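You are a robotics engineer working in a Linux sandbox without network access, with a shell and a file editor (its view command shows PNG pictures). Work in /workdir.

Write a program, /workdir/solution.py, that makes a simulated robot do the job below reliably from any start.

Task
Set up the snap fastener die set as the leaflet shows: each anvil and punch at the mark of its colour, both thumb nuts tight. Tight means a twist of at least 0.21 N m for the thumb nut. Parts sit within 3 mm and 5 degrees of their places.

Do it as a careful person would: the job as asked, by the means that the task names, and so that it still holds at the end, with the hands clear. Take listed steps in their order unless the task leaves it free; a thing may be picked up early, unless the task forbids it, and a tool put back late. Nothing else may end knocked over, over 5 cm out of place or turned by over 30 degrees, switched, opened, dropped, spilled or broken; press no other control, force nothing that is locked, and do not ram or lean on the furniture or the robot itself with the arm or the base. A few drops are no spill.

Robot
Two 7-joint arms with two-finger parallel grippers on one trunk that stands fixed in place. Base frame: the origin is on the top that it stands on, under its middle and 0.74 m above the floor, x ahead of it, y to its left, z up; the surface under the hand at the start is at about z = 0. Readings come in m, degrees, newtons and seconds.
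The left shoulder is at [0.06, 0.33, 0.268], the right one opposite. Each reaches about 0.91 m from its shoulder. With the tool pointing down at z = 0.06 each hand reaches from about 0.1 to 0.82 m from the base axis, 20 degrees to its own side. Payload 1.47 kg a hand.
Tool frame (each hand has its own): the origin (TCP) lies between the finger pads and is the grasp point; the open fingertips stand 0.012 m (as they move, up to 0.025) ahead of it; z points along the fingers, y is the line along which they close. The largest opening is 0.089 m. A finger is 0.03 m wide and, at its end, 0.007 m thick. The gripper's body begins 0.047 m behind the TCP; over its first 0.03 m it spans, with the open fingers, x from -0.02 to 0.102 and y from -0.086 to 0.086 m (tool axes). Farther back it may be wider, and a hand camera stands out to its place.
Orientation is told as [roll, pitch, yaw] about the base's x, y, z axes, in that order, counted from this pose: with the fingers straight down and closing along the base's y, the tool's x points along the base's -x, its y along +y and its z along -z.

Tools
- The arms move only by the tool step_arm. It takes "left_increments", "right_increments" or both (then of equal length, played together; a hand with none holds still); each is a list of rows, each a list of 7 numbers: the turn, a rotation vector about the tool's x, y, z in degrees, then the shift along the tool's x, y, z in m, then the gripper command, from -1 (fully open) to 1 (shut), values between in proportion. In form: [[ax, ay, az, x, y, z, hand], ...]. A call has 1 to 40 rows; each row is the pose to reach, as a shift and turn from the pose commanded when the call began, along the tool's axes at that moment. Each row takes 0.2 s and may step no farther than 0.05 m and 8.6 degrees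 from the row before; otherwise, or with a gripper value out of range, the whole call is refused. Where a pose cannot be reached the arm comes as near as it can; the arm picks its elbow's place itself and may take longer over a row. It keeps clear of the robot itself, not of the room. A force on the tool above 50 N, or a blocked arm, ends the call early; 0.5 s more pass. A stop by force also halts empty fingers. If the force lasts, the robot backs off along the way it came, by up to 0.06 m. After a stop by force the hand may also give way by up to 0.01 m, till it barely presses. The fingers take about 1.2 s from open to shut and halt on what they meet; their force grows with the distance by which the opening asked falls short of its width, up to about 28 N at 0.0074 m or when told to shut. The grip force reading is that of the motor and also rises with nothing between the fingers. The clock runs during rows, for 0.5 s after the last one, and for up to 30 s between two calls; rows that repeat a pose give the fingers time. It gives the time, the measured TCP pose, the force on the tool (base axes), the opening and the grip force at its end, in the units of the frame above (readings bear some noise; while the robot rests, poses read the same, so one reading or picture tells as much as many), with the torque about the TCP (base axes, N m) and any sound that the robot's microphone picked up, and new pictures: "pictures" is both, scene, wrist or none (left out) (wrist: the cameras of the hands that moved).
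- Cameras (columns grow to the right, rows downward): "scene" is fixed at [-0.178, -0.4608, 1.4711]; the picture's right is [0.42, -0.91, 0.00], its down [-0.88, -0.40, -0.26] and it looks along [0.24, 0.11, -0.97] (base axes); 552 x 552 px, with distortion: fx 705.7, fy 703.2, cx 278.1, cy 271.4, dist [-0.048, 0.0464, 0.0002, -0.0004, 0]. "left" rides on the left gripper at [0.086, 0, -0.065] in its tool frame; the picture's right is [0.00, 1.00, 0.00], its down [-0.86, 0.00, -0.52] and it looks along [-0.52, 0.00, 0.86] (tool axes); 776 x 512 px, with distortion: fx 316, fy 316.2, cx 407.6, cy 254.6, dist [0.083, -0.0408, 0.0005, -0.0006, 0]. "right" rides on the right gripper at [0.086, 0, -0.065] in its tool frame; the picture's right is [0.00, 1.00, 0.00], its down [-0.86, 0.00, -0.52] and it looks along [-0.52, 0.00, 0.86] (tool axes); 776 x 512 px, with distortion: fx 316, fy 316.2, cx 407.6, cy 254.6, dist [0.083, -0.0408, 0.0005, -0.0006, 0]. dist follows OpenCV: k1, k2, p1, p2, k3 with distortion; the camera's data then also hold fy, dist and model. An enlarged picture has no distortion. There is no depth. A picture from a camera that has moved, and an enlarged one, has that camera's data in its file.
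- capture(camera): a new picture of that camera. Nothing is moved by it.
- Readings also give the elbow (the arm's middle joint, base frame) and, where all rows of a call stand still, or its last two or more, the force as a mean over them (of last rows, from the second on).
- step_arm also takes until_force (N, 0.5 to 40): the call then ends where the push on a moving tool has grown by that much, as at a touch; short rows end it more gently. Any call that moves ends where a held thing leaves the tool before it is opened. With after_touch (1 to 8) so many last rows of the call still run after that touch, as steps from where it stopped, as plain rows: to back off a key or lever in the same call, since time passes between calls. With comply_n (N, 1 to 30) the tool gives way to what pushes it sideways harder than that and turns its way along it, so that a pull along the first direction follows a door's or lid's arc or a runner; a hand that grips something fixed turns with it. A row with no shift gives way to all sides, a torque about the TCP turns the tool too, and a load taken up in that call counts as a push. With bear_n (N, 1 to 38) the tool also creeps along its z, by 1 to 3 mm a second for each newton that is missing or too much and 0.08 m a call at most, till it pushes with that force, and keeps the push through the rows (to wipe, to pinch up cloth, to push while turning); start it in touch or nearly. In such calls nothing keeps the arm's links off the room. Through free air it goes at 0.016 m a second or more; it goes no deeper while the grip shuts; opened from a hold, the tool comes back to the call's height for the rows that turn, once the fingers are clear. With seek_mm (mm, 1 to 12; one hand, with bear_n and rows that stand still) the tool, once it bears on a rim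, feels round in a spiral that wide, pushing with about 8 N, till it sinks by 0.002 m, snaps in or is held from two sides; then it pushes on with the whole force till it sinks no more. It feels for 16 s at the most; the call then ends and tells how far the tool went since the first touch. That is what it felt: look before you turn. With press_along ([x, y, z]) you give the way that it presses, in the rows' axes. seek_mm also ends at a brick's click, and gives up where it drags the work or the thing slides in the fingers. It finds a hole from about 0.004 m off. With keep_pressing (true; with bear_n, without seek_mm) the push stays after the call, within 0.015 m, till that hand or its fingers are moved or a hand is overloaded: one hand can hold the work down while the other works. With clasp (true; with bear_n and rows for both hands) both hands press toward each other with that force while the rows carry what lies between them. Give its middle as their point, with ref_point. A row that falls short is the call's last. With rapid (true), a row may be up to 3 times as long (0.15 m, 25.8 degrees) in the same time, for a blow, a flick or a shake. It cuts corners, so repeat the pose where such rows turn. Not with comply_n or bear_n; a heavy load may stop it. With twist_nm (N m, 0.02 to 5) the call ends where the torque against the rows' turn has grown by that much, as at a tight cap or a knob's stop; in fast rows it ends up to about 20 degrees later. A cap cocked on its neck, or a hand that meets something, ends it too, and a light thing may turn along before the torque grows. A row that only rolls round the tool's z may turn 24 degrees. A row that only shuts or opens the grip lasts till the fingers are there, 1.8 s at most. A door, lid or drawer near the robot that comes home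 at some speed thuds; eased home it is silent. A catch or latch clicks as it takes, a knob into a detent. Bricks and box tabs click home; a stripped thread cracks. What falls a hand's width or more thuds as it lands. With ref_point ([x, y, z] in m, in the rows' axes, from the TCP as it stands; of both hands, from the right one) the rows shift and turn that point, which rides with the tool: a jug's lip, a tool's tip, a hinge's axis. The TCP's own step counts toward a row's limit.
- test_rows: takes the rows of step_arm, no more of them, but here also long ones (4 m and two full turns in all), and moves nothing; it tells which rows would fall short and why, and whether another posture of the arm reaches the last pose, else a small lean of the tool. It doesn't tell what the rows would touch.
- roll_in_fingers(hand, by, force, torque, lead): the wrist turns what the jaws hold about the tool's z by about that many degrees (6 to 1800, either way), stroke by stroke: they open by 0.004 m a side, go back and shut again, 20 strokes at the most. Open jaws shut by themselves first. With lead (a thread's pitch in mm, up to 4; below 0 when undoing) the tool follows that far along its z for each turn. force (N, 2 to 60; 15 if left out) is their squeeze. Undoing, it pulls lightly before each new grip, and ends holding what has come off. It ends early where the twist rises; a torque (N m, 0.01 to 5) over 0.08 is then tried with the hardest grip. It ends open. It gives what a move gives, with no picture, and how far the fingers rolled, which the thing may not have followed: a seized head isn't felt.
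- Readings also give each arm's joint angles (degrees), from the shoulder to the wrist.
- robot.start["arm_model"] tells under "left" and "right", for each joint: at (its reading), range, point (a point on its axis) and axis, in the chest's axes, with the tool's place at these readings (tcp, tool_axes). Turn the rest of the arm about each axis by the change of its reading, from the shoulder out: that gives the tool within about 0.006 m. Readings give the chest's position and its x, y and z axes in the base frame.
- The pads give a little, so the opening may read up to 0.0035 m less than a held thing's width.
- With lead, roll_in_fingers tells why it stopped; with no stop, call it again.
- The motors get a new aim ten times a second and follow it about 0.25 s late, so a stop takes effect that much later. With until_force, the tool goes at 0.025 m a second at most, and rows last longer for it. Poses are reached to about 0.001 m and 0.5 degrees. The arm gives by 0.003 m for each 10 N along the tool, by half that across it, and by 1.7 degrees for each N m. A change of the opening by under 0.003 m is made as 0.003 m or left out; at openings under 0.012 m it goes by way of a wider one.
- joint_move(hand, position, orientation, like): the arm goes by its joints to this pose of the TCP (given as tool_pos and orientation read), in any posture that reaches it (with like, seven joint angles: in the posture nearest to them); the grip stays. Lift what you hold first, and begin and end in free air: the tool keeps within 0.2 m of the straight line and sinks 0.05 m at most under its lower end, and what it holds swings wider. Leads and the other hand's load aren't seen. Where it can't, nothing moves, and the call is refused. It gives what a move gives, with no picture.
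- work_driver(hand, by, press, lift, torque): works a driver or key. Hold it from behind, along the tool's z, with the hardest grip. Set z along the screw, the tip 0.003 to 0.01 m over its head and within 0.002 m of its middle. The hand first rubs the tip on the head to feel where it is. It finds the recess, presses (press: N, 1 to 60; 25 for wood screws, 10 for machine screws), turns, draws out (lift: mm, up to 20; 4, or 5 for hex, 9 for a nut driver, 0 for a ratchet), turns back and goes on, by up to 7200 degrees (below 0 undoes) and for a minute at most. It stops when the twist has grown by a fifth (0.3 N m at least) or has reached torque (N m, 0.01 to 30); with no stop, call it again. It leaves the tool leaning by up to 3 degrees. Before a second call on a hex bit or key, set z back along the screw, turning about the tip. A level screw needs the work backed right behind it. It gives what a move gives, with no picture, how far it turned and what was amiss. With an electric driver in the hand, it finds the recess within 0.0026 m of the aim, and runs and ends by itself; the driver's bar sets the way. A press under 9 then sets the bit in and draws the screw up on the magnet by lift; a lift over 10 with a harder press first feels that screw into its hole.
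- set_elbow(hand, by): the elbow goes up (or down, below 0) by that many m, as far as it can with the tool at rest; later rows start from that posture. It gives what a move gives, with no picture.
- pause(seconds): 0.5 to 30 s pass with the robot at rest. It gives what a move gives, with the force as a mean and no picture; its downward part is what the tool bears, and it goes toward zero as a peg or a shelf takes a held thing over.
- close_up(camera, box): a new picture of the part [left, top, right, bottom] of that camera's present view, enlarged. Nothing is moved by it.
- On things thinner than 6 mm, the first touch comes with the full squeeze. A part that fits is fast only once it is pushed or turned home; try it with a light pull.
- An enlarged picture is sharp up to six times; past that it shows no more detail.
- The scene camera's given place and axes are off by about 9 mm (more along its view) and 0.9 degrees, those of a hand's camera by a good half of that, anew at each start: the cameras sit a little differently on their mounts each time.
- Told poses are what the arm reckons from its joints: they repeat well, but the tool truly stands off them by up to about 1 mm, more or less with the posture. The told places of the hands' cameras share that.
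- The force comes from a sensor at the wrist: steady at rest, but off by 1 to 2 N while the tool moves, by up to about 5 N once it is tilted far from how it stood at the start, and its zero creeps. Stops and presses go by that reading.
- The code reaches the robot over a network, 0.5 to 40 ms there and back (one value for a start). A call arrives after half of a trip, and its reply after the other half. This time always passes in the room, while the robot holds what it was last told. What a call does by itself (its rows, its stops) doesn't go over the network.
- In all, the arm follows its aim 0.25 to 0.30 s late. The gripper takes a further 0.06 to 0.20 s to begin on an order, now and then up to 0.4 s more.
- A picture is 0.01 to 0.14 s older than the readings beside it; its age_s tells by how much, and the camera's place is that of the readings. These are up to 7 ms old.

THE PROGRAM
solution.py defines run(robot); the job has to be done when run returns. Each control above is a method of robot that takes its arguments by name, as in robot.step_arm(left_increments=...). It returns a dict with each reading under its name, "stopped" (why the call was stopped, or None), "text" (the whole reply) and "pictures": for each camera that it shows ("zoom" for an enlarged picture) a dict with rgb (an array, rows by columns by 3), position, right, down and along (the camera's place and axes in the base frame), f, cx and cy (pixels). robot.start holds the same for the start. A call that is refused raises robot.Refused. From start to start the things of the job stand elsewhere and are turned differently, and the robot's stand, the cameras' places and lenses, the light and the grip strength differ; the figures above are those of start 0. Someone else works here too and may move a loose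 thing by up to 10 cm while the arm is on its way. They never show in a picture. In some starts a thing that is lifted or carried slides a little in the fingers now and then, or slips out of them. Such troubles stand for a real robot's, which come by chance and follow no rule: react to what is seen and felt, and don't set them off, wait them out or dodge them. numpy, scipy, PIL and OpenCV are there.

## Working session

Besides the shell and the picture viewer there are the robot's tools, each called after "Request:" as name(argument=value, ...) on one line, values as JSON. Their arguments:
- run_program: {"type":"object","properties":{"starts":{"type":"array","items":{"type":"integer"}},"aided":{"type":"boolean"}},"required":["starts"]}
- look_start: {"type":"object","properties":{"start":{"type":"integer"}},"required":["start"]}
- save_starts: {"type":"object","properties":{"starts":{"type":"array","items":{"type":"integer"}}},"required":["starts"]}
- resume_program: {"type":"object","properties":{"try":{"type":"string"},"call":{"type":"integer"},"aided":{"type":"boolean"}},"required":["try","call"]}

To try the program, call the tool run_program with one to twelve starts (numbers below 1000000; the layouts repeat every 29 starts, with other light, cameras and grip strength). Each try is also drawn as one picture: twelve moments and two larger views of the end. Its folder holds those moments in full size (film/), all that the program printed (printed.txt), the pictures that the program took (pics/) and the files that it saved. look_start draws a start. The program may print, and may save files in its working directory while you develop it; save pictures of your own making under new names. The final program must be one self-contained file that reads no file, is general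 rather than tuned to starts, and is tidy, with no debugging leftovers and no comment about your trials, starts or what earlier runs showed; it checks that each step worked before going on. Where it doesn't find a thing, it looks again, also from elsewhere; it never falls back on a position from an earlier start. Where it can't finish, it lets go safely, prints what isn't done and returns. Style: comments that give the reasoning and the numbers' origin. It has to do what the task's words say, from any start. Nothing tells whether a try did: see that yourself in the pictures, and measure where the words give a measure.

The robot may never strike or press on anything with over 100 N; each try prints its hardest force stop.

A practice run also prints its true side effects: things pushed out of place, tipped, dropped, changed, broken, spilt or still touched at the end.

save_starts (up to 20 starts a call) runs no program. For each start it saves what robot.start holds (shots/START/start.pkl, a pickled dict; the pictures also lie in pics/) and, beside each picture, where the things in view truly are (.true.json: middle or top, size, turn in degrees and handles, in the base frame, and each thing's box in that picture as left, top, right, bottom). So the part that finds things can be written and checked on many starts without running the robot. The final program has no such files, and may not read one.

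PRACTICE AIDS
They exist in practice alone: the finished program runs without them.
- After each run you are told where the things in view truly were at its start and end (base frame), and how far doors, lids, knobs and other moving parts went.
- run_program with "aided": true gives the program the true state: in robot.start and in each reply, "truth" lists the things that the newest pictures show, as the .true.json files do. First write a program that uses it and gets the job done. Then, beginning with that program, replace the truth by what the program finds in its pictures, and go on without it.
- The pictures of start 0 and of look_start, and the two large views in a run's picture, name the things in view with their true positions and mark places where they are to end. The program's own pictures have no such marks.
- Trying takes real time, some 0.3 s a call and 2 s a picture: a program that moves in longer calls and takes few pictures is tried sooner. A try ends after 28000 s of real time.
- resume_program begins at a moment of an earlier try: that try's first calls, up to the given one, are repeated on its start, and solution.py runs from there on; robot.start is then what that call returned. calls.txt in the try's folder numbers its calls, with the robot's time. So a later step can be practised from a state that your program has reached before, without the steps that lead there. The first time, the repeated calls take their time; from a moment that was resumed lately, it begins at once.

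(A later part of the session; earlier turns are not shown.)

```bash
cd /workdir && cat src/e_view.py src/f_shoe.py src/g_find.py
```

```text
# ---------------------------------------------------------------------------------------------
# Seeing: a picture from a hand camera, and the fit of a shape's edges to pictures.
# ---------------------------------------------------------------------------------------------

# Hue from, hue to (degrees) and least saturation, once the table's colour is taken for white.
COLOURS = {'red': (-20, 9, 0.33), 'orange': (12, 29, 0.55), 'wood': (24, 38, 0.22),
           'yellow': (36, 58, 0.42), 'green': (120, 170, 0.3), 'blue': (215, 245, 0.38)}


class View:
    """A picture, with the robot as it stood for it."""

    def __init__(self, picture, arm):
        self.arm, self.rgb = arm, picture['rgb']
        axes = np.c_[picture['right'], picture['down'], picture['along']]
        self.told = pose(picture['position'], Rotation.from_matrix(axes).as_matrix())
        self.focus = np.array([picture['f'], picture.get('fy', picture['f'])])
        self.centre = np.array([picture['cx'], picture['cy']])
        self.lens = np.array(picture.get('dist', np.zeros(5)), float)
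        self.size = np.array(self.rgb.shape[1::-1])
        self.tool = arm.T
        self.hands = [Body(a.hand(camera=a is not arm), a.T) for a in (arm, arm.other)]
        self.links = [Balls(a.chain.forward(a.q)[1][0], a.chain.radii) for a in (arm, arm.other)]

    @property
    def T(self):
        return self.told @ self.arm.mount

    @property
    def eye(self):
        return self.T[:3, 3]

    def project(self, points):
        """Pixels of points. What lies outside the lens's field lands far off the picture."""
        local = carry(inv(self.T), points)
        xy = local[..., :2] / np.maximum(local[..., 2:], 1e-4)
        x, y, r2 = xy[..., 0], xy[..., 1], np.minimum(np.sum(xy * xy, -1), 2.5)
        k1, k2, p1, p2, k3 = self.lens
        gain = 1 + r2 * (k1 + r2 * (k2 + r2 * k3))
        bent = np.stack([x * (gain + 2 * p1 * y + 2 * p2 * x) + p2 * r2,
                         y * (gain + 2 * p2 * x + 2 * p1 * y) + p1 * r2], -1)
        return np.clip(np.where(r2[..., None] < 2.5, bent, xy) * self.focus + self.centre, -1e4, 1e4)

    def rays(self, pixels):
        xy = (np.reshape(pixels, (-1, 1, 2)) - self.centre) / self.focus
        xy = cv2.undistortPoints(xy, np.eye(3), self.lens)[:, 0]
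        return unit(np.c_[xy, np.ones(len(xy))] @ self.T[:3, :3].T)

    def at_height(self, pixels, z):
        """Where the rays of these pixels meet a level plane."""
        rays = self.rays(pixels)
        return self.eye + rays * ((z - self.eye[2]) / np.minimum(rays[:, 2:], -0.05))

    def scale(self, point):
        """Pixels to the metre at a point."""
        return self.focus[0] / max(carry(inv(self.T), point)[2], 0.02)

    def shows(self, points, bodies=(), border=3):
        pixels = self.project(points)
        shown = np.all((pixels > border) & (pixels < self.size - 1 - border), -1)
        for body in [*self.hands, *self.links, *bodies]:
            shown[shown] = ~body.hides(points[shown], self.eye)
        return shown

    def tone(self):
        """The picture on a scale of ratios, so that an edge counts alike in light and shade."""
        return cv2.GaussianBlur(np.log(self.rgb.astype(np.float32) + 25), (0, 0), 1.0)

    def masks(self):
        """Where the picture has each colour."""
        balanced = cv2.GaussianBlur(self.rgb.astype(np.float32), (0, 0), 0.7) / self.arm.white
        hue, saturation, value = cv2.split(cv2.cvtColor(balanced, cv2.COLOR_RGB2HSV))
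        lit = value > 0.12
        masks = {name: ((hue - low) % 360 < high - low) & (saturation > least) & lit
                 for name, (low, high, least) in COLOURS.items()}
        masks['wood'] &= ~masks['orange'] & ~masks['yellow']
        # Glare burns the flat top of a brass nut out to white.
        _, patches = cv2.connectedComponents(np.uint8(self.rgb[..., :2].min(2) > 240))
        rim = cv2.dilate(np.uint8(masks['yellow']), np.ones((5, 5))) > 0
        masks['yellow'] |= np.isin(patches, patches[rim]) & (patches > 0)
        masks['white'] = (value > 0.42) & (saturation < 0.25)

        def shade(width):
            """Brightness against what is left when dark spots under this width are wiped out."""
            size = int(width * self.focus[0] / max(self.eye[2], 0.1)) | 1
            return value / (cv2.morphologyEx(value, cv2.MORPH_CLOSE, np.ones((size, size))) + 1e-3)

        # In glare a black part is as light as a shadow, but a shadow keeps the table's warm tint.
        cool = balanced[..., 2] > 1.05 * balanced[..., 0]
        masks['black'] = (shade(0.06) < np.where(cool, 0.58, 0.3)) & ((saturation < 0.38) | ~lit)
        masks['hole'] = shade(0.02) < 0.75
        return {name: mask.astype(np.uint8) for name, mask in masks.items()}

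    def blobs(self, colour, z):
        """The patches of a colour, each as its pixels laid on the level plane at height z, and
        with its area as seen face on."""
        _, labels, stats, _ = cv2.connectedComponentsWithStats(self.masks[colour])
        for label, (left, top, width, height, count) in enumerate(stats):
            if label and count > 4:
                inside = np.argwhere(labels[top:top + height, left:left + width] == label)
                points = self.at_height(inside[::1 + count // 400, ::-1] + (left, top), z)
                way = carry(inv(self.T), points.mean(0))
                yield points, count * (way[2] / self.focus[0]) ** 2 * way[2] / norm(way)

    def has(self, colour, points):
        """Whether the picture has this colour at each point."""
        return sample(self.masks[colour], np.round(self.project(points))[:, None])[:, 0] > 0


def sample(image, pixels):
    grid = pixels.reshape(len(pixels), -1, 2).astype(np.float32)
    values = cv2.remap(image, grid, None, cv2.INTER_LINEAR, borderMode=cv2.BORDER_REPLICATE)
    return values.reshape(pixels.shape[:-1] + image.shape[2:])


def edges_near(view, body, others, reach):
    """The body's visible edge points, their normals in the picture, and for each the offsets
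    (m) and strengths (0 to 1) of the four clearest edges within reach along that normal."""
    scale = view.scale(body.T[:3, 3])
    local, ways = body.shape.outline(carry(inv(body.T), view.eye), max(7 / scale, 1.2 * MM))
    points, ways = carry(body.T, local), ways @ body.T[:3, :3].T
    shown = view.shows(points, [body, *others]) & (points[:, 2] > -2 * MM)
    points, pixels = points[shown], view.project(points[shown])
    if len(points) < 6:
        return None
    tangents = unit(view.project(points + 0.1 * MM * ways[shown]) - pixels)
    normals = tangents[:, ::-1] * (1, -1)
    half = int(max(reach * scale, 2)) + 3
    steps = np.arange(-half, half + 1)
    lines = pixels[:, None] + steps[:, None] * normals[:, None]
    profile = np.mean([sample(view.tone, lines + t * tangents[:, None]) for t in (-3, -1, 1, 3)], 0)
    slope = norm(profile[:, 2:] - profile[:, :-2], axis=-1) / 2
    before, here, after = slope[:, :-2], slope[:, 1:-1], slope[:, 2:]
    # Grain alone gives slopes of up to 0.012 a pixel; a plain edge has 0.05 and more.
    strength = np.clip((here - 0.012) / 0.04, 0, 1) * (here > before) * (here >= after)
    offsets = steps[2:-2] + (after - before) / np.maximum(4 * here - 2 * before - 2 * after, 1e-6)
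    best = np.argsort(-strength - here * (strength > 0), 1)[:, :4]
    return (points, pixels, normals, np.take_along_axis(offsets, best, 1) / scale,
            np.take_along_axis(strength, best, 1))


def fit_edges(body, views, others, sigma, frame=None, reaches=(3 * MM, 1.2 * MM, 0.6 * MM)):
    """Move the body till its edges lie on the pictures' edges.

    sigma tells how far it may turn (degrees) and shift (mm) along the axes of frame. Each edge
    point is drawn to the picture's edges near it, by a pull that narrows step by step, so that
    shadows and neighbours lose their say. Returns the pose and the share of the edge points
    that found an edge."""
    frame = pose(body.T[:3, 3]) if frame is None else frame
    sigma = np.r_[np.radians(sigma[:3]), np.array(sigma[3:]) * MM] + 1e-9
    start, v, share = inv(frame) @ body.T, np.zeros(6), 0.0
    for reach in reaches:
        now, rows = frame @ nudge(v) @ start, []
        probes = [frame @ nudge(v + 1e-5 * d) @ start @ inv(now) for d in np.eye(6)]
        for view in views:
            found = edges_near(view, Body(body.shape, now), others, reach)
            if found:
                points, pixels, normals, offsets, strengths = found
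                moves = view.project(carry(np.array(probes), points)) - pixels
                scale = view.scale(now[:3, 3])
                rows.append((np.sum(moves * normals, -1).T / 1e-5 / scale, offsets, strengths,
                             np.full(len(points), max(0.8 / scale, 0.15 * MM))))
        if not rows:
            return now, 0.0
        J, offsets, strengths, grain = (np.concatenate(column) for column in zip(*rows))
        step = np.zeros(6)
        for width in np.geomspace(0.6 * reach, 0.2 * reach, 8):
            width = np.maximum(width, grain)
            miss = offsets - (J @ step)[:, None]
            pull = strengths * np.exp(-0.5 * (miss / width[:, None]) ** 2)
            # Neighbouring points err together, so five of them count as one.
            pull = pull / (pull.sum(1, keepdims=True) + 0.1) / (5 * width[:, None] ** 2)
            H = J.T @ (J * pull.sum(1, keepdims=True)) + np.diag(sigma ** -2)
            step = np.linalg.solve(H, J.T @ np.sum(pull * offsets, 1) - v / sigma ** 2)
        v += step
        near = np.abs(offsets - (J @ step)[:, None]) < 2 * grain[:, None]
        share = np.minimum(2.5 * strengths * near, 1).max(1).mean()
    return frame @ nudge(v) @ start, share


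# ---------------------------------------------------------------------------------------------
# The shoe is the one thing that is bolted down, so it also serves to calibrate the cameras.
# ---------------------------------------------------------------------------------------------

def spot_shoe(view):
    """The shoe's pose and the colours of its marks in the order of STATIONS, or None."""
    # A mark has 420 square mm; a post may hide a part of it.
    marks = [[(points.mean(0), colour) for points, area in view.blobs(colour, SHOE_HEIGHT)
              if 120 < area / MM ** 2 < 600] for colour in DIE_COLOURS]
    best, best_share = None, 0.6
    for trio in itertools.product(*marks):
        for (a, first), (b, second), (c, third) in itertools.permutations(trio):
            if abs(norm(c - a) - 0.09) < 0.013 and norm((a + c) / 2 - b) < 0.007:
                T = level(b, c - a) @ shift(*-MARKS[1])
                T, share = fit_edges(Body(SHOE, T), [view], [], (1, 1, 3, 8, 8, 12),
                                     reaches=np.array([8, 4, 2, 1, 0.6]) * MM)
                if share > best_share:
                    best, best_share = (T, [first, second, third]), share
    return best


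def calibrate(arm, sightings):
    """Find the camera's true place on the hand from poses of the shoe seen in several views,
    each given in that view's camera frame. Returns the shoe's pose and the worst misfit (m)."""
    first_view, first_seen = sightings[0]
    first = first_view.T @ first_seen
    guess = level((*first[:2, 3], SHOE_HEIGHT), first[:3, 1])

    def misfits(v):
        shoe = guess @ nudge(np.r_[0, 0, v[6:]])
        return np.array([difference(shoe, view.told @ nudge(v[:6]) @ seen) for view, seen in sightings])

    def residuals(v):
        # A sighting is good to 0.1 degrees and 0.3 mm, the told mount to 0.6 degrees and 7 mm.
        return np.r_[(misfits(v) / np.repeat([0.002, 0.3 * MM], 3)).ravel(),
                     v[:6] / np.repeat([0.01, 7 * MM], 3), v[9] / (0.3 * MM)]

    v = least_squares(residuals, np.zeros(10), x_scale=MM).x
    arm.mount = nudge(v[:6])
    return guess @ nudge(np.r_[0, 0, v[6:]]), np.abs(misfits(v)[:, 3:]).max()


# ---------------------------------------------------------------------------------------------
# Finding things in pictures.
# ---------------------------------------------------------------------------------------------

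COARSE = np.array([10, 5, 2.5, 1.2]) * MM       # reaches for a fit that starts from a rough guess
ON_TABLE = (0, 0, 4, 8, 8, 0.3)                 # how freely a thing standing on the table may move


def in_area(points):
    """Whether points lie on the table in front of the robot, within the arms' reach."""
    return (np.abs(points[..., 0] - 0.31) < 0.4) & (np.abs(points[..., 1]) < 0.85)


def find_leaflet(views):
    """The leaflet is the place where a sheet of its size is full of print and its border bare."""
    sheet = carry(LEAFLET_LEAN, [(0, y, z) for y in np.linspace(-0.19, 0.19, 11)
                                 for z in np.linspace(0.025, 0.2, 6)])
    border = [(-0.015, y, 0) for y in np.linspace(-0.2, 0.2, 9)]
    border += [(0.5 * z, y, z) for y in (-0.23, 0.23) for z in (0.02, 0.05, 0.08, 0.11)]
    places = np.array([(x, y, 0) for x in np.arange(0.35, 0.7, 0.015) for y in np.arange(-0.5, 0.5, 0.02)])
    points = places[:, None] + np.r_[sheet, border]
    printed, shown = np.zeros((2,) + points.shape[:2])
    for view in views:
        spread = cv2.morphologyEx(view.tone.mean(2), cv2.MORPH_GRADIENT, np.ones((3, 3)))
        pixels = view.project(points)
        seen = view.shows(points.reshape(-1, 3)).reshape(points.shape[:2])
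        printed += seen * sample(cv2.blur(np.float32(spread > 0.08), (13, 13)), pixels)
        shown += seen
    share = printed / (shown + 0.5)
    score = share[:, :len(sheet)].mean(1) - share[:, len(sheet):].mean(1)
    paper = Shape([box(0, 420, (0, 305))])
    starts = [shift(*places[np.argmax(score)]) @ shift(x, y) for x in (-0.015, 0, 0.015) for y in (-0.01, 0.01)]
    T, _ = max((fit_edges(Body(paper, start @ LEAFLET_LEAN), views, [], (0, 0, 2, 8, 8, 0), start, COARSE)
                for start in starts), key=lambda fit: fit[1])
    return Body(LEAFLET, T) if score.max() > 0.15 else None


def colour_share(body, colour, views, known):
    """The share of the body's visible surface that has the colour it should. On an anvil or a
    punch only the head is coloured, and the steel shank counts as much as the head."""
    local = body.shape.skin[::1 + len(body.shape.skin) // 300]
    steel = (local[:, 2] < body.shape.mid[0, 2] - body.shape.half[0, 2] - MM) & (colour in DIE_COLOURS)
    points = carry(body.T, local)
    shown = np.array([view.shows(points, [body, *known]) for view in views])
    right = np.array([view.has(colour, points) != steel for view in views])
    return right[shown & ~steel].sum() / ((shown & ~steel).sum() + 1) * (
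        right[shown & steel].sum() + 2) / ((shown & steel).sum() + 2)


def best_on_table(shape, colour, guesses, views, known):
    """Of these rough poses of an upright thing, the one that fits best, if it fits well."""
    def rated(T, reaches):
        points = carry(T, shape.skin[::20]) + MM * UP
        best = sorted(views, key=lambda view: -view.shows(points, known).sum() * view.scale(T[:3, 3]))
        T, share = fit_edges(Body(shape, T), best[:3], known, ON_TABLE, reaches=reaches)
        if clearance(known, carry(T, shape.skin[::5])).min() < -5 * MM:
            return 0, T
        return share * min(0.3 + colour_share(Body(shape, T), colour, best[:3], known), 1), T

    tried = []
    for T in guesses:
        if in_area(T[:3, 3]) and not any(norm(T[:3, 3] - other[:3, 3]) < 5 * MM
                                         and abs(T[:3, 1] @ other[:3, 1]) > 0.996 for other in tried):
            tried.append(T)
    fits = sorted((rated(T, COARSE) for T in tried), key=lambda fit: -fit[0])[:3]
    # A fit can catch on a shadow or a neighbour, so the best ones start again from all round.
    fits += [rated(T @ shift(x, y), COARSE[1:]) for _, T in fits
             for x in (-0.015, -0.006, 0, 0.006, 0.015) for y in (-0.008, 0, 0.008)]
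    score, T = max(fits, key=lambda fit: fit[0], default=(0, None))
    log('   on table', colour, round(float(score), 2), len(tried))  # DEV
    return T if score > 0.58 else None


def long_patches(views, colour, z, length, known):
    """Poses on the table along the patches of a colour that are about this long."""
    for view in views:
        for points, _ in view.blobs(colour, z):
            middle, size, degrees = cv2.minAreaRect(np.float32(points[:, :2]))
            if 0.6 < max(size) / length < 1.5 and view.shows(points, known).mean() > 0.7:
                yield shift(*middle) @ turn('z', degrees + 90 * (size[0] > size[1]))


def hole_pairs(views, z, spacing, known):
    """Poses on the table midway between two holes that lie this far apart at height z."""
    for view in views:
        holes = np.reshape([points.mean(0) for points, area in view.blobs('hole', z)
                            if 12 < area / MM ** 2 < 220 and np.ptp(points, axis=0).max() < 0.02], (-1, 3))
        holes = holes[in_area(holes)]
        for a, b in itertools.combinations(holes[view.shows(holes, known)], 2):
            if abs(norm(a - b) - spacing) < 3 * MM:
                yield level((a + b) / 2 * (1, 1, 0), b - a)


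def round_places(views, colour, known):
    """Where a small thing of this colour may be that is none of the known ones, likeliest first.
    The rays through its patches meet there, in the open and not on some surface."""
    rays = [np.reshape([unit(points.mean(0) - view.eye) for points, area in view.blobs(colour, 0.012)
                        if (200 if colour == 'black' else 60) < area / MM ** 2 < 1800], (-1, 3))
            for view in views]
    heights = np.arange(-0.006, 0.13, 0.002)[:, None]
    rated = []
    for view, ray in ((view, ray) for view, some in zip(views, rays) for ray in some if ray[2] < -0.3):
        points = view.eye + ray * (heights - view.eye[2]) / ray[2]
        if not in_area(points[0]):
            continue
        score = -np.abs(heights[:, 0] - 0.012)          # with no other view, it lies on the table
        for other, some in zip(views, rays):
            if norm(other.eye - view.eye) > 0.05:
                miss = norm(np.cross((points - other.eye)[:, None], some), axis=-1).min(1, initial=1)
                score += np.exp(-0.5 * (miss / (4 * MM)) ** 2)
                score -= 0.5 * (other.shows(points, known) & ~other.has(colour, points))
        best = [np.argmax(score)]
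        if score.max() > -0.6 and view.shows(points[best], known) and clearance(known, points[best]) > 4 * MM:
            rated.append((score.max(), points[best[0]]))
    places = []
    for _, point in sorted(rated, key=lambda item: -item[0]):
        if all(norm(point - place) > 0.018 for place in places):
            places.append(point)
    return places


def axes_all_round():
    """Directions about 20 degrees apart, straight up and down among them."""
    return [carry(turn('yz', tilt, heading), UP) for tilt in np.linspace(0, 180, 11)
            for heading in np.linspace(0, 360, int(1 + 17.5 * np.sin(np.radians(tilt))), endpoint=False)]


def refit(part, views, known, sigma=(5, 5, 5, 3, 3, 3), frame=None):
    """Fit a part that is about where it was last seen. Returns its score, from 0 to 1."""
    frame = pose(part.middle) if frame is None else frame
    part.T, share = fit_edges(part, views, known, sigma, frame, np.array([4, 2, 1, 0.6]) * MM)
    return share * min(0.4 + colour_share(part, part.colour, views, known), 1)


def straighten(part):
    """Give a round part the frame whose x is level. One that is within a fit's error of
    upright is upright."""
    if part.kind.is_round:
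        if part.kind.flip is not None and part.T[2, 2] < 0:
            part.T = part.T @ part.kind.flip
        axis = part.T[:3, 2] if abs(part.T[2, 2]) < 0.998 else UP * np.sign(part.T[2, 2])
        part.T = along(axis, part.middle) @ shift(*-part.kind.middle)
    return part


def gap_to(bodies, body):
    return clearance(bodies, carry(body.T, body.shape.skin)).min()


def identify(kinds, colour, middle, views, known):
    """The round part, in whatever attitude, whose coloured body is about here; or None."""
    rough = []
    for kind, axis in itertools.product(kinds, axes_all_round()):
        part = Part(kind, colour, along(axis, middle) @ shift(*-kind.middle))
        if (kind.flip is None or axis[2] > -0.01) and carry(part.T, kind.shape.skin)[:, 2].min() > -0.012:
            part.T, share = fit_edges(part, views, known, (8, 8, 0, 2.5, 2.5, 2.5),
                                      along(axis, middle), (4 * MM,))
            rough.append((share, part))
    best = [part for _, part in sorted(rough, key=lambda item: -item[0])[:12]]
    # A pose in which it touches nothing is less likely than one in which it rests on something.
    rated = sorted(((refit(part, views, known) - 0.2 * (gap_to(known, part) > 4 * MM), part)
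                    for part in best), key=lambda item: -item[0])
    log('   identify', colour, [(p.kind.name, round(float(s), 2), round(float(angle(p.T[:3, 2], UP)))) for s, p in rated[:6]])  # DEV
    return straighten(rated[0][1]) if rated and rated[0][0] > 0.5 else None
```

```bash
cd /workdir && cat src/h_bench.py src/i_grip.py
```

```text
# ---------------------------------------------------------------------------------------------
# The bench: what is known of the table, and the looks that keep it up to date.
# ---------------------------------------------------------------------------------------------

HEADINGS = np.arange(-180, 180, 20)


class Bench:
    def __init__(self, robot):
        self.fixtures, self.parts = [STAND, UNSEEN], []
        self.shoe = self.marks = None
        self.arms = [Arm(robot, name, self.obstacles) for name in ('left', 'right')]
        self.arms[0].other, self.arms[1].other = self.arms[::-1]
        self.chance = np.random.default_rng(0)

    def obstacles(self, *but):
        held = [arm.held for arm in self.arms]
        return self.fixtures + [part for part in self.parts if part not in held and part not in but]

    def park(self, arm):
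        """Out to its own side and high above the table, where it hides and hinders nothing."""
        place = np.array([0.16, 0.62 * arm.side, 0.33])
        if norm(arm.T[:3, 3] - place) > 0.01:
            arm.travel_to_any([shift(*place) @ turn('z', -yaw * arm.side) @ DOWN for yaw in (120, 150)])

    def use(self, arm):
        """Clear the way for one arm. The two reckon the shoe's place up to 1.5 mm apart."""
        self.park(arm.other)
        if arm.shoe is not None:
            self.shoe.T = arm.shoe
        return arm

    def arms_for(self, point):
        """Both arms, the one better placed for this point first. Right beside its own base an
        arm is cramped, and a parked one is woken only for a real gain."""
        def cost(arm):
            distance = norm((point - arm.chain.shoulder)[:2])
            return max(distance, 0.6 - 2 * distance) + 0.12 * (arm.T[1, 3] * arm.side > 0.6)

        return sorted(self.arms, key=cost)

    def overview(self, arm, x, y):
        """A whole picture from 0.42 m above a point, the fingers toward the far side if it may be."""
        self.use(arm).travel_to_any([viewpoint(np.array([x, y, 0]), 0.42, 8, h) for h in HEADINGS],
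                                    np.abs(HEADINGS))
        return arm.picture()

    def overviews(self, places):
        """Overviews of those places (x, y) that an arm can get above."""
        views = []
        for x, y in places:
            for arm in self.arms_for(np.array([x + 0.15, y, 0])):
                with contextlib.suppress(Trouble):
                    views.append(self.overview(arm, x, y))
                    break
        return views

    def calibrate(self, arm):
        """Find the shoe, and look at it from all sides to learn where this hand's camera sits."""
        views, found = [], None
        for y in (self.shoe.T[1, 3] if self.shoe else 0, -0.15, 0.15, -0.3, 0.3):
            views.append(self.overview(arm, 0.25, y))
            if found := spot_shoe(views[-1]):
                break
        if not found:
            raise Trouble('the shoe is not to be seen')
        middle, sightings = found[0][:3, 3], []
        aside = np.arange(-45, 46, 15)
        for heading, slant in ((0, 20), (90, 35), (180, 20), (270, 35), (45, 15), (315, 15), (135, 15)):
            with contextlib.suppress(Trouble):
                arm.travel_to_any([viewpoint(middle, 0.3, slant, heading + h) for h in aside], 2 * abs(aside))
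                view = arm.picture(cuboid(middle, (0.075, 0.15, 0.01)))
                if found := spot_shoe(view):
                    sightings.append((view, inv(view.T) @ found[0]))
                    self.marks = found[1]
            if len(sightings) >= 4:
                arm.shoe, misfit = calibrate(arm, sightings)
                log(arm.name, 'shoe', arm.shoe[:3, 3], 'misfit', misfit, self.marks)  # DEV
                if misfit < 1.5 * MM:
                    self.shoe = self.shoe or Body(SHOE, arm.shoe)
                    return views
        raise Trouble(f'the {arm.name} camera could not be calibrated')

    def survey_places(self, scatter=0.0):
        """Places from which the table is seen to 0.6 m either side of the shoe, left side first."""
        places = [(0.42, 0.08), (0.42, 0.33), (0.2, 0.33), (0.2, -0.2), (0.2, -0.42), (0.42, -0.42),
                  (0.42, -0.17)]
        return places + self.chance.uniform(-scatter, scatter, (7, 2)) + (0, self.shoe.T[1, 3])

    def survey(self):
        """Calibrate both cameras and find everything on the table."""
        left, right = self.arms
        with contextlib.suppress(Trouble):
            self.park(right)
        views = self.calibrate(left) + self.overviews(self.survey_places()[:3])
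        views += self.calibrate(right) + self.overviews(self.survey_places()[3:])
        while not (leaflet := find_leaflet(views)):
            if len(views) > 25:
                raise Trouble('the leaflet is not to be seen')
            views += self.overviews(self.survey_places(0.08))
        self.fixtures = [STAND, self.shoe, leaflet, Body(WALL, shift(leaflet.T[0, 3]))]
        for shape in RACKS[::-1]:
            guesses = long_patches(views, 'wood', 0.85 * shape.high[2], 0.15, [leaflet])
            T = best_on_table(shape, 'wood', guesses, views, self.fixtures)
            self.fixtures += [] if T is None else [Body(shape, T)]
        self.find_missing(views)
        for guard in (part for part in self.parts if part.kind is GUARD):
            T, _ = fit_edges(Body(HOLDER, level(guard.T[:3, 3] * (1, 1, 0), guard.T[:3, 1])), views,
                             self.obstacles(), (0, 0, 0.5, 1, 5, 0), guard.T, COARSE[1:])
            self.fixtures.append(Body(HOLDER, T))

    def look_closely(self, middle, points, arm=None):
        """Two enlarged pictures of these points, from directions 45 degrees or more apart."""
        failure = None
        for arm in [arm] if arm else self.arms_for(middle):
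            tools = np.array([viewpoint(middle, 0.24 + 0.4 * np.ptp(points, axis=0).max(), slant, heading)
                              for slant in (15, 30, 45) for heading in HEADINGS])
            eyes = carry(tools, [CAMERA])[:, 0]
            screens = [body for body in self.obstacles() if body.distance(middle[None]) > 3 * MM]
            screens.append(Balls(*(array[arm.chain.link < 2] for array in (arm.chain.middles, arm.chain.radii))))
            targets = points[clearance(screens[:-1], points) > 0]
            costs = np.array([600 * np.any([body.hides(targets, eye) for body in screens], 0).mean()
                              for eye in eyes])
            try:
                self.use(arm).travel_to_any(tools, costs + 60 * (angle(eyes - middle, UP) < 20))
                first = arm.picture(points)
                apart = angle(eyes - middle, first.eye - middle) > 45
                arm.travel_to_any(tools[apart], costs[apart])
                return [first, arm.picture(points)]
            except Trouble as trouble:
                failure = trouble
        raise failure

    def missing(self, colour):
        """The kinds of which a part of this colour is unaccounted for."""
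        return [kind for kind in STEPS if colour in kind.colours
                and sum(part.kind is kind and part.colour == colour for part in self.parts)
                < len(kind.seats) // len(kind.colours)]

    def find_bars(self, views):
        known = self.obstacles()
        for kind, colour, guesses in (
                (GUARD, 'yellow', (T @ shift(z=5 * MM) for T in long_patches(views, 'yellow', 0.045, 0.14, known))),
                (PLATE, 'white', hole_pairs(views, 0.014, 0.2, known)),
                (FENCE, 'white', hole_pairs(views, 0.016, 0.11, known))):
            if kind in self.missing(colour):
                T = best_on_table(kind.shape, colour, guesses, views, self.obstacles())
                if T is not None:
                    close = self.look_closely(carry(T, kind.middle), carry(T, kind.shape.skin[::10]))
                    T = best_on_table(kind.shape, colour, [T], close, self.obstacles())
                self.parts += [] if T is None else [Part(kind, colour, T)]

    def examine(self, colour, place):
        """Look closely at a place where a round part of this colour may be, and note it if so."""
        kinds = [kind for kind in self.missing(colour) if kind.is_round]
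        if not kinds or clearance(self.obstacles(), place[None]) < 3 * MM:
            return
        reach = 0.045 if PUNCH in kinds else 0.025
        views = self.look_closely(place, cuboid(place + 0.01 * UP, (reach, reach, 0.02)))
        known = self.obstacles()
        nearer = [p for p in round_places(views, colour, known) if norm(p - place) < 0.03]
        part = next(filter(None, (identify(kinds, colour, middle, views, known)
                                  for middle in [*nearer[:2], place])), None)
        log('examine', colour, place, nearer, part)  # DEV
        self.parts += [part] if part else []

    def find_missing(self, views):
        """Look for the parts that are unaccounted for, where these pictures hint at them."""
        self.find_bars(views)
        colours = ('red', 'green', 'blue', 'yellow', 'orange', 'black')
        hints = {colour: round_places(views, colour, self.obstacles())[:6]
                 for colour in colours if self.missing(colour)}
        # In each round, as many of the likeliest places as parts are lacking, from left to right.
        while due := [(colour, hints[colour].pop(0)) for colour in hints
                      for _ in range(self.lacking(colour)) if hints[colour]]:
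            for colour, place in sorted(due, key=lambda hint: hint[1][1], reverse=bool(self.arms[0].T[1, 3] < 0.6)):
                with contextlib.suppress(Trouble):
                    self.examine(colour, place)

    def lacking(self, colour):
        kinds = [kind for kind in self.missing(colour) if kind.is_round]
        return (sum(len(kind.seats) // len(kind.colours) for kind in kinds)
                - sum(part.kind in kinds and part.colour == colour for part in self.parts))

    def review(self, places):
        """Look the table over from these places: forget the loose parts that are no longer where
        they were, and search for all that are unaccounted for."""
        views = self.overviews(places)
        for part in [part for part in self.parts if part.seat is None]:
            known, points = self.obstacles(part), carry(part.T, part.shape.skin[::9])
            best = sorted((view for view in views if view.shows(points, known).mean() > 0.7),
                          key=lambda view: norm(view.eye - part.middle))[:3]
            if best and (score := refit(Part(part.kind, part.colour, part.T), best, known, (1, 1, 1, 1, 1, 1))) < 0.45:
                log('  gone', part, score)  # DEV
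                self.parts.remove(part)
        self.find_missing(views)


# ---------------------------------------------------------------------------------------------
# Choosing grips. Costs are on one scale with the arm's degrees of joint travel: 100 is a real
# drawback. Every choice is checked against the hand's shape and the things around.
# ---------------------------------------------------------------------------------------------

APPROACH = 0.06                 # the last stretch to a grip runs this far along the fingers
GAPS = (7 * MM, 3.5 * MM)       # room between each pad and the part: usual, and in a narrow place
HANDOVER_COST, ASIDE_COST = 260, 520

# tool: the tool's pose in the part's frame. slant: degrees off coming straight down on its top.
Grip = collections.namedtuple('Grip', 'cost tool width slant')


def back(tools, by=APPROACH):
    return tools @ shift(z=-by)


def lean(tools):
    """Degrees by which the fingers are off pointing straight down."""
    return angle(tools[..., :3, 2], -UP)


@functools.cache
def grips(kind):
    """All sound ways to pinch a part across its x, cheapest first."""
    found = []
    for low, high, width in kind.zones:
        # Where the pads can touch: along a line on a round part, all over the side of a bar.
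        ys = [0] if kind.is_round else np.arange(-0.06, 0.061, 0.004)
        patch = np.array([(0, y, z) for y in ys for z in np.arange(low, high + 1e-6, 0.5 * MM)])
        face = pose((low + high) / 2 * UP, [[0, 1, 0], [1, 0, 0], [0, 0, -1]])
        tip, hand = fingertip(width), hand_shape(round(width / MM))
        wider = kind.shape.skin[np.abs(kind.shape.skin[:, 0]) > width / 2 + MM]
        asides = np.arange(-28, 29, 4) if kind.is_round else np.arange(-40, 41, 10)
        offsets = np.array([shift(aside * MM, 0, depth * MM - tip)
                            for aside in asides for depth in np.arange(-6, 25, 1.5)])
        for slant in range(-170, 181, 10) if kind.is_round else range(-30, 31, 10):
            for tool in face @ turn('y', slant) @ offsets:
                # A pad is 30 mm wide; what lies within 2.5 mm of its edges does not count.
                touch = carry(inv(tool), patch)
                on = (np.abs(touch[:, 0]) < 0.0125) & (touch[:, 2] < tip - 2.5 * MM) & (touch[:, 2] > -0.01)
                length = np.ptp(patch[on, 2]) if on.any() else 0
                if length < min(4 * MM, (high - low) / 2):
                    continue
                # The hand has to pass the part's wider portions, with the pads half open.
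                if len(wider) and hand.distance(carry(inv([tool, back(tool, 0.012), back(tool, 0.03)]), wider)).min() < 1.5 * MM:
                    continue
                middle = touch[on].mean(0)
                cost = (12 * max(min(high - low - 3 * MM, 0.012) - length, 0) + 4 * abs(middle[0])
                        + 8 * max(middle[2] + 6 * MM - tip, 0) + 1.5 * (tip - middle[2])
                        + norm(patch[on].mean(0) - kind.middle) * (1 if kind.is_round else 2)) / MM
                # Held by its shank, a part should have its head on the camera's side.
                cost += 50 * (width < kind.zones[0, 2] and carry(inv(tool), kind.middle)[0] < 0)
                found.append(Grip(cost, tool, width, abs(slant)))
    return sorted(found, key=lambda grip: grip.cost)


def hand_gap(tools, opening, bodies):
    """For each tool pose, how far the hand stays from the bodies and the table. A few of the
    hand's points are tried first, since they rule out most of what does not fit."""
    skin = hand_shape(round(opening / MM)).skin
    gaps = np.ones(len(tools))
    for points in (skin[::37], skin[::7], skin):
        left = gaps > 0
        gaps[left] = clearance(bodies, carry(tools[left], points)).min(-1)
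    return gaps


def crowding(gaps):
    """Poses are known to about a millimetre: less room than that is none, 5 mm is plenty."""
    return np.where(gaps < 1.2 * MM, np.inf, 7 * (np.maximum(5 * MM - gaps, 0) / MM) ** 2)


def near(bodies, point, reach=0.22):
    return [body for body in bodies if body.distance(point[None]) < reach]


def settings(kind, grip, seat, bodies):
    """The ways to let a part go at its seat from this grip, as (cost, tool, drop). Once it is
    well on its way in, it may slide down the rest by itself."""
    tools, found = seat @ kind.twins @ grip.tool, []
    tools, bodies = tools[lean(tools) < 63], near(bodies, seat[:3, 3])
    for drop in np.array([0, 0.15, 0.3, 0.45]) * kind.entry:
        raised = shift(z=drop) @ tools
        gaps = hand_gap(raised, grip.width + 2 * GAPS[1], bodies)
        costs = crowding(gaps + 0.7 * MM) + 150 * drop / kind.entry + 2.5 * lean(tools)
        found += [(cost, tool, drop) for cost, tool in zip(costs, tools) if cost < np.inf]
        tools = tools[gaps < 3 * MM]
    return sorted(found, key=lambda setting: setting[0])


def takeovers(kind, giver):
    """The grips from straight above its top in which the other hand can take the part over from
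    this grip. They are tried from the deepest on, till one leaves plenty of room."""
    high = shift(z=1)                                   # away from the table
    holder = [Body(hand_shape(round((giver.width + 2 * gap) / MM)), high @ giver.tool) for gap in (0, GAPS[1])]
    twins, found = kind.twins[::2 if kind.is_round else 1], []
    for grip in grips(kind):
        if grip.slant == 0 and grip.width == kind.zones[0, 2] and (not kind.is_round or abs(grip.tool[1, 3]) < MM):
            tools = twins @ grip.tool
            extras = crowding(hand_gap(high @ tools, grip.width + 2 * GAPS[0], holder) - 0.5 * MM)
            found += [grip._replace(cost=grip.cost + extra, tool=tool)
                      for extra, tool in zip(extras, tools) if extra < np.inf]
            if extras.min() < 10:
                break
    return sorted(found, key=lambda taker: taker.cost)


def end_grips(part):
    """Upright grips on the two ends of a round part that lies close along a wall. They may be
    up to 18 degrees askew, which is well within the pads' friction."""
    ends = carry(part.T, [0 * UP, part.shape.high[2] * UP])
    width = norm(ends[1] - ends[0])
    if part.kind.is_round and abs(part.T[2, 2]) < 0.3:
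        height = max(ends[:, 2].min() - 6 * MM, 1.6 * MM) + fingertip(width)
        for skew, half, aside in itertools.product(range(-18, 19, 6), (0, 180), range(-12, 13, 3)):
            tool = (level((*ends.mean(0)[:2], height), ends[1] - ends[0]) @ turn('z', skew + half)
                    @ DOWN @ shift(aside * MM))
            if np.abs(carry(inv(tool), ends)[:, 0]).max() < 0.0135:
                yield Grip(80 + 4 * abs(skew) + 4 * abs(aside), inv(part.T) @ tool, width, 90)


def pickings(part, bodies, seat):
    """Ways to take a part up, about cheapest first, as (cost, grip, gap, what follows): it goes
    to its seat directly, or by way of the other hand, or it is first set aside in the open."""
    kind, around = part.kind, near(bodies, part.middle)
    choice = grips(kind) + list(end_grips(part))
    tools = part.T @ kind.twins[:, None] @ np.array([grip.tool for grip in choice])
    costs, widths, slants = (np.array([getattr(grip, field) for grip in choice])
                             for field in ('cost', 'width', 'slant'))
    sideways = np.arange(len(choice)) < len(grips(kind))
    # The pads should stand upright, so that both reach equally far down the part.
    costs = costs + 2 * lean(tools) + 200 * np.abs(tools[..., 2, 1])
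    lowest = tools[..., 2, 3] + fingertip(widths) * tools[..., 2, 2] - 0.016 * np.abs(tools[..., 2, 0])
    possible = (lean(tools) < 47) & (lowest > 1.5 * MM)
    possible[1:, ~sideways] = False
    routes = {'aside': (ASIDE_COST, lean(tools) < 25)}
    if seat is not None:
        routes.update(direct=(2.5 * slants, sideways & (slants <= 60)), handover=(HANDOVER_COST, sideways))
    rated = []
    for route, (extra, suits) in routes.items():
        at = np.nonzero(possible & suits)
        rated += zip((costs + extra)[at], *at, itertools.repeat(route))
    rated.sort()

    @functools.cache
    def onward(number, route):
        grip = choice[number]
        if route == 'direct':
            return min((cost - 2.5 * grip.slant for cost, _, _ in settings(kind, grip, seat, bodies)), default=np.inf)
        if route == 'handover':
            return min((taker.cost for taker in takeovers(kind, grip)), default=np.inf)
        return 0

    # The table is known better than any thing, so the fingertips may come 3 mm closer to it.
    lift, waiting = shift(z=3 * MM), []
    around = [Body(body.shape, lift @ body.T) for body in around]
    for batch in (rated[i:i + 100] for i in range(0, len(rated), 100)):
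        for width in {widths[number] for _, _, number, _ in batch}:
            some = [item for item in batch if widths[item[2]] == width]
            at = lift @ np.array([tools[twin, number] for _, twin, number, _ in some])
            extras = np.array([crowding(hand_gap(at, width + 2 * gap, around)) + extra
                               for gap, extra in zip(GAPS, (0, 45))])
            for (cost, twin, number, route), extra, gap in zip(some, extras.min(0), extras.argmin(0)):
                if extra < np.inf and onward(number, route) < np.inf:
                    grip = choice[number]._replace(tool=kind.twins[twin] @ choice[number].tool)
                    waiting.append((cost + extra + onward(number, route), grip, GAPS[gap], route))
        waiting.sort(key=lambda item: item[0])
        while waiting and waiting[0][0] <= batch[-1][0] + 40:
            yield waiting.pop(0)
    yield from waiting
```

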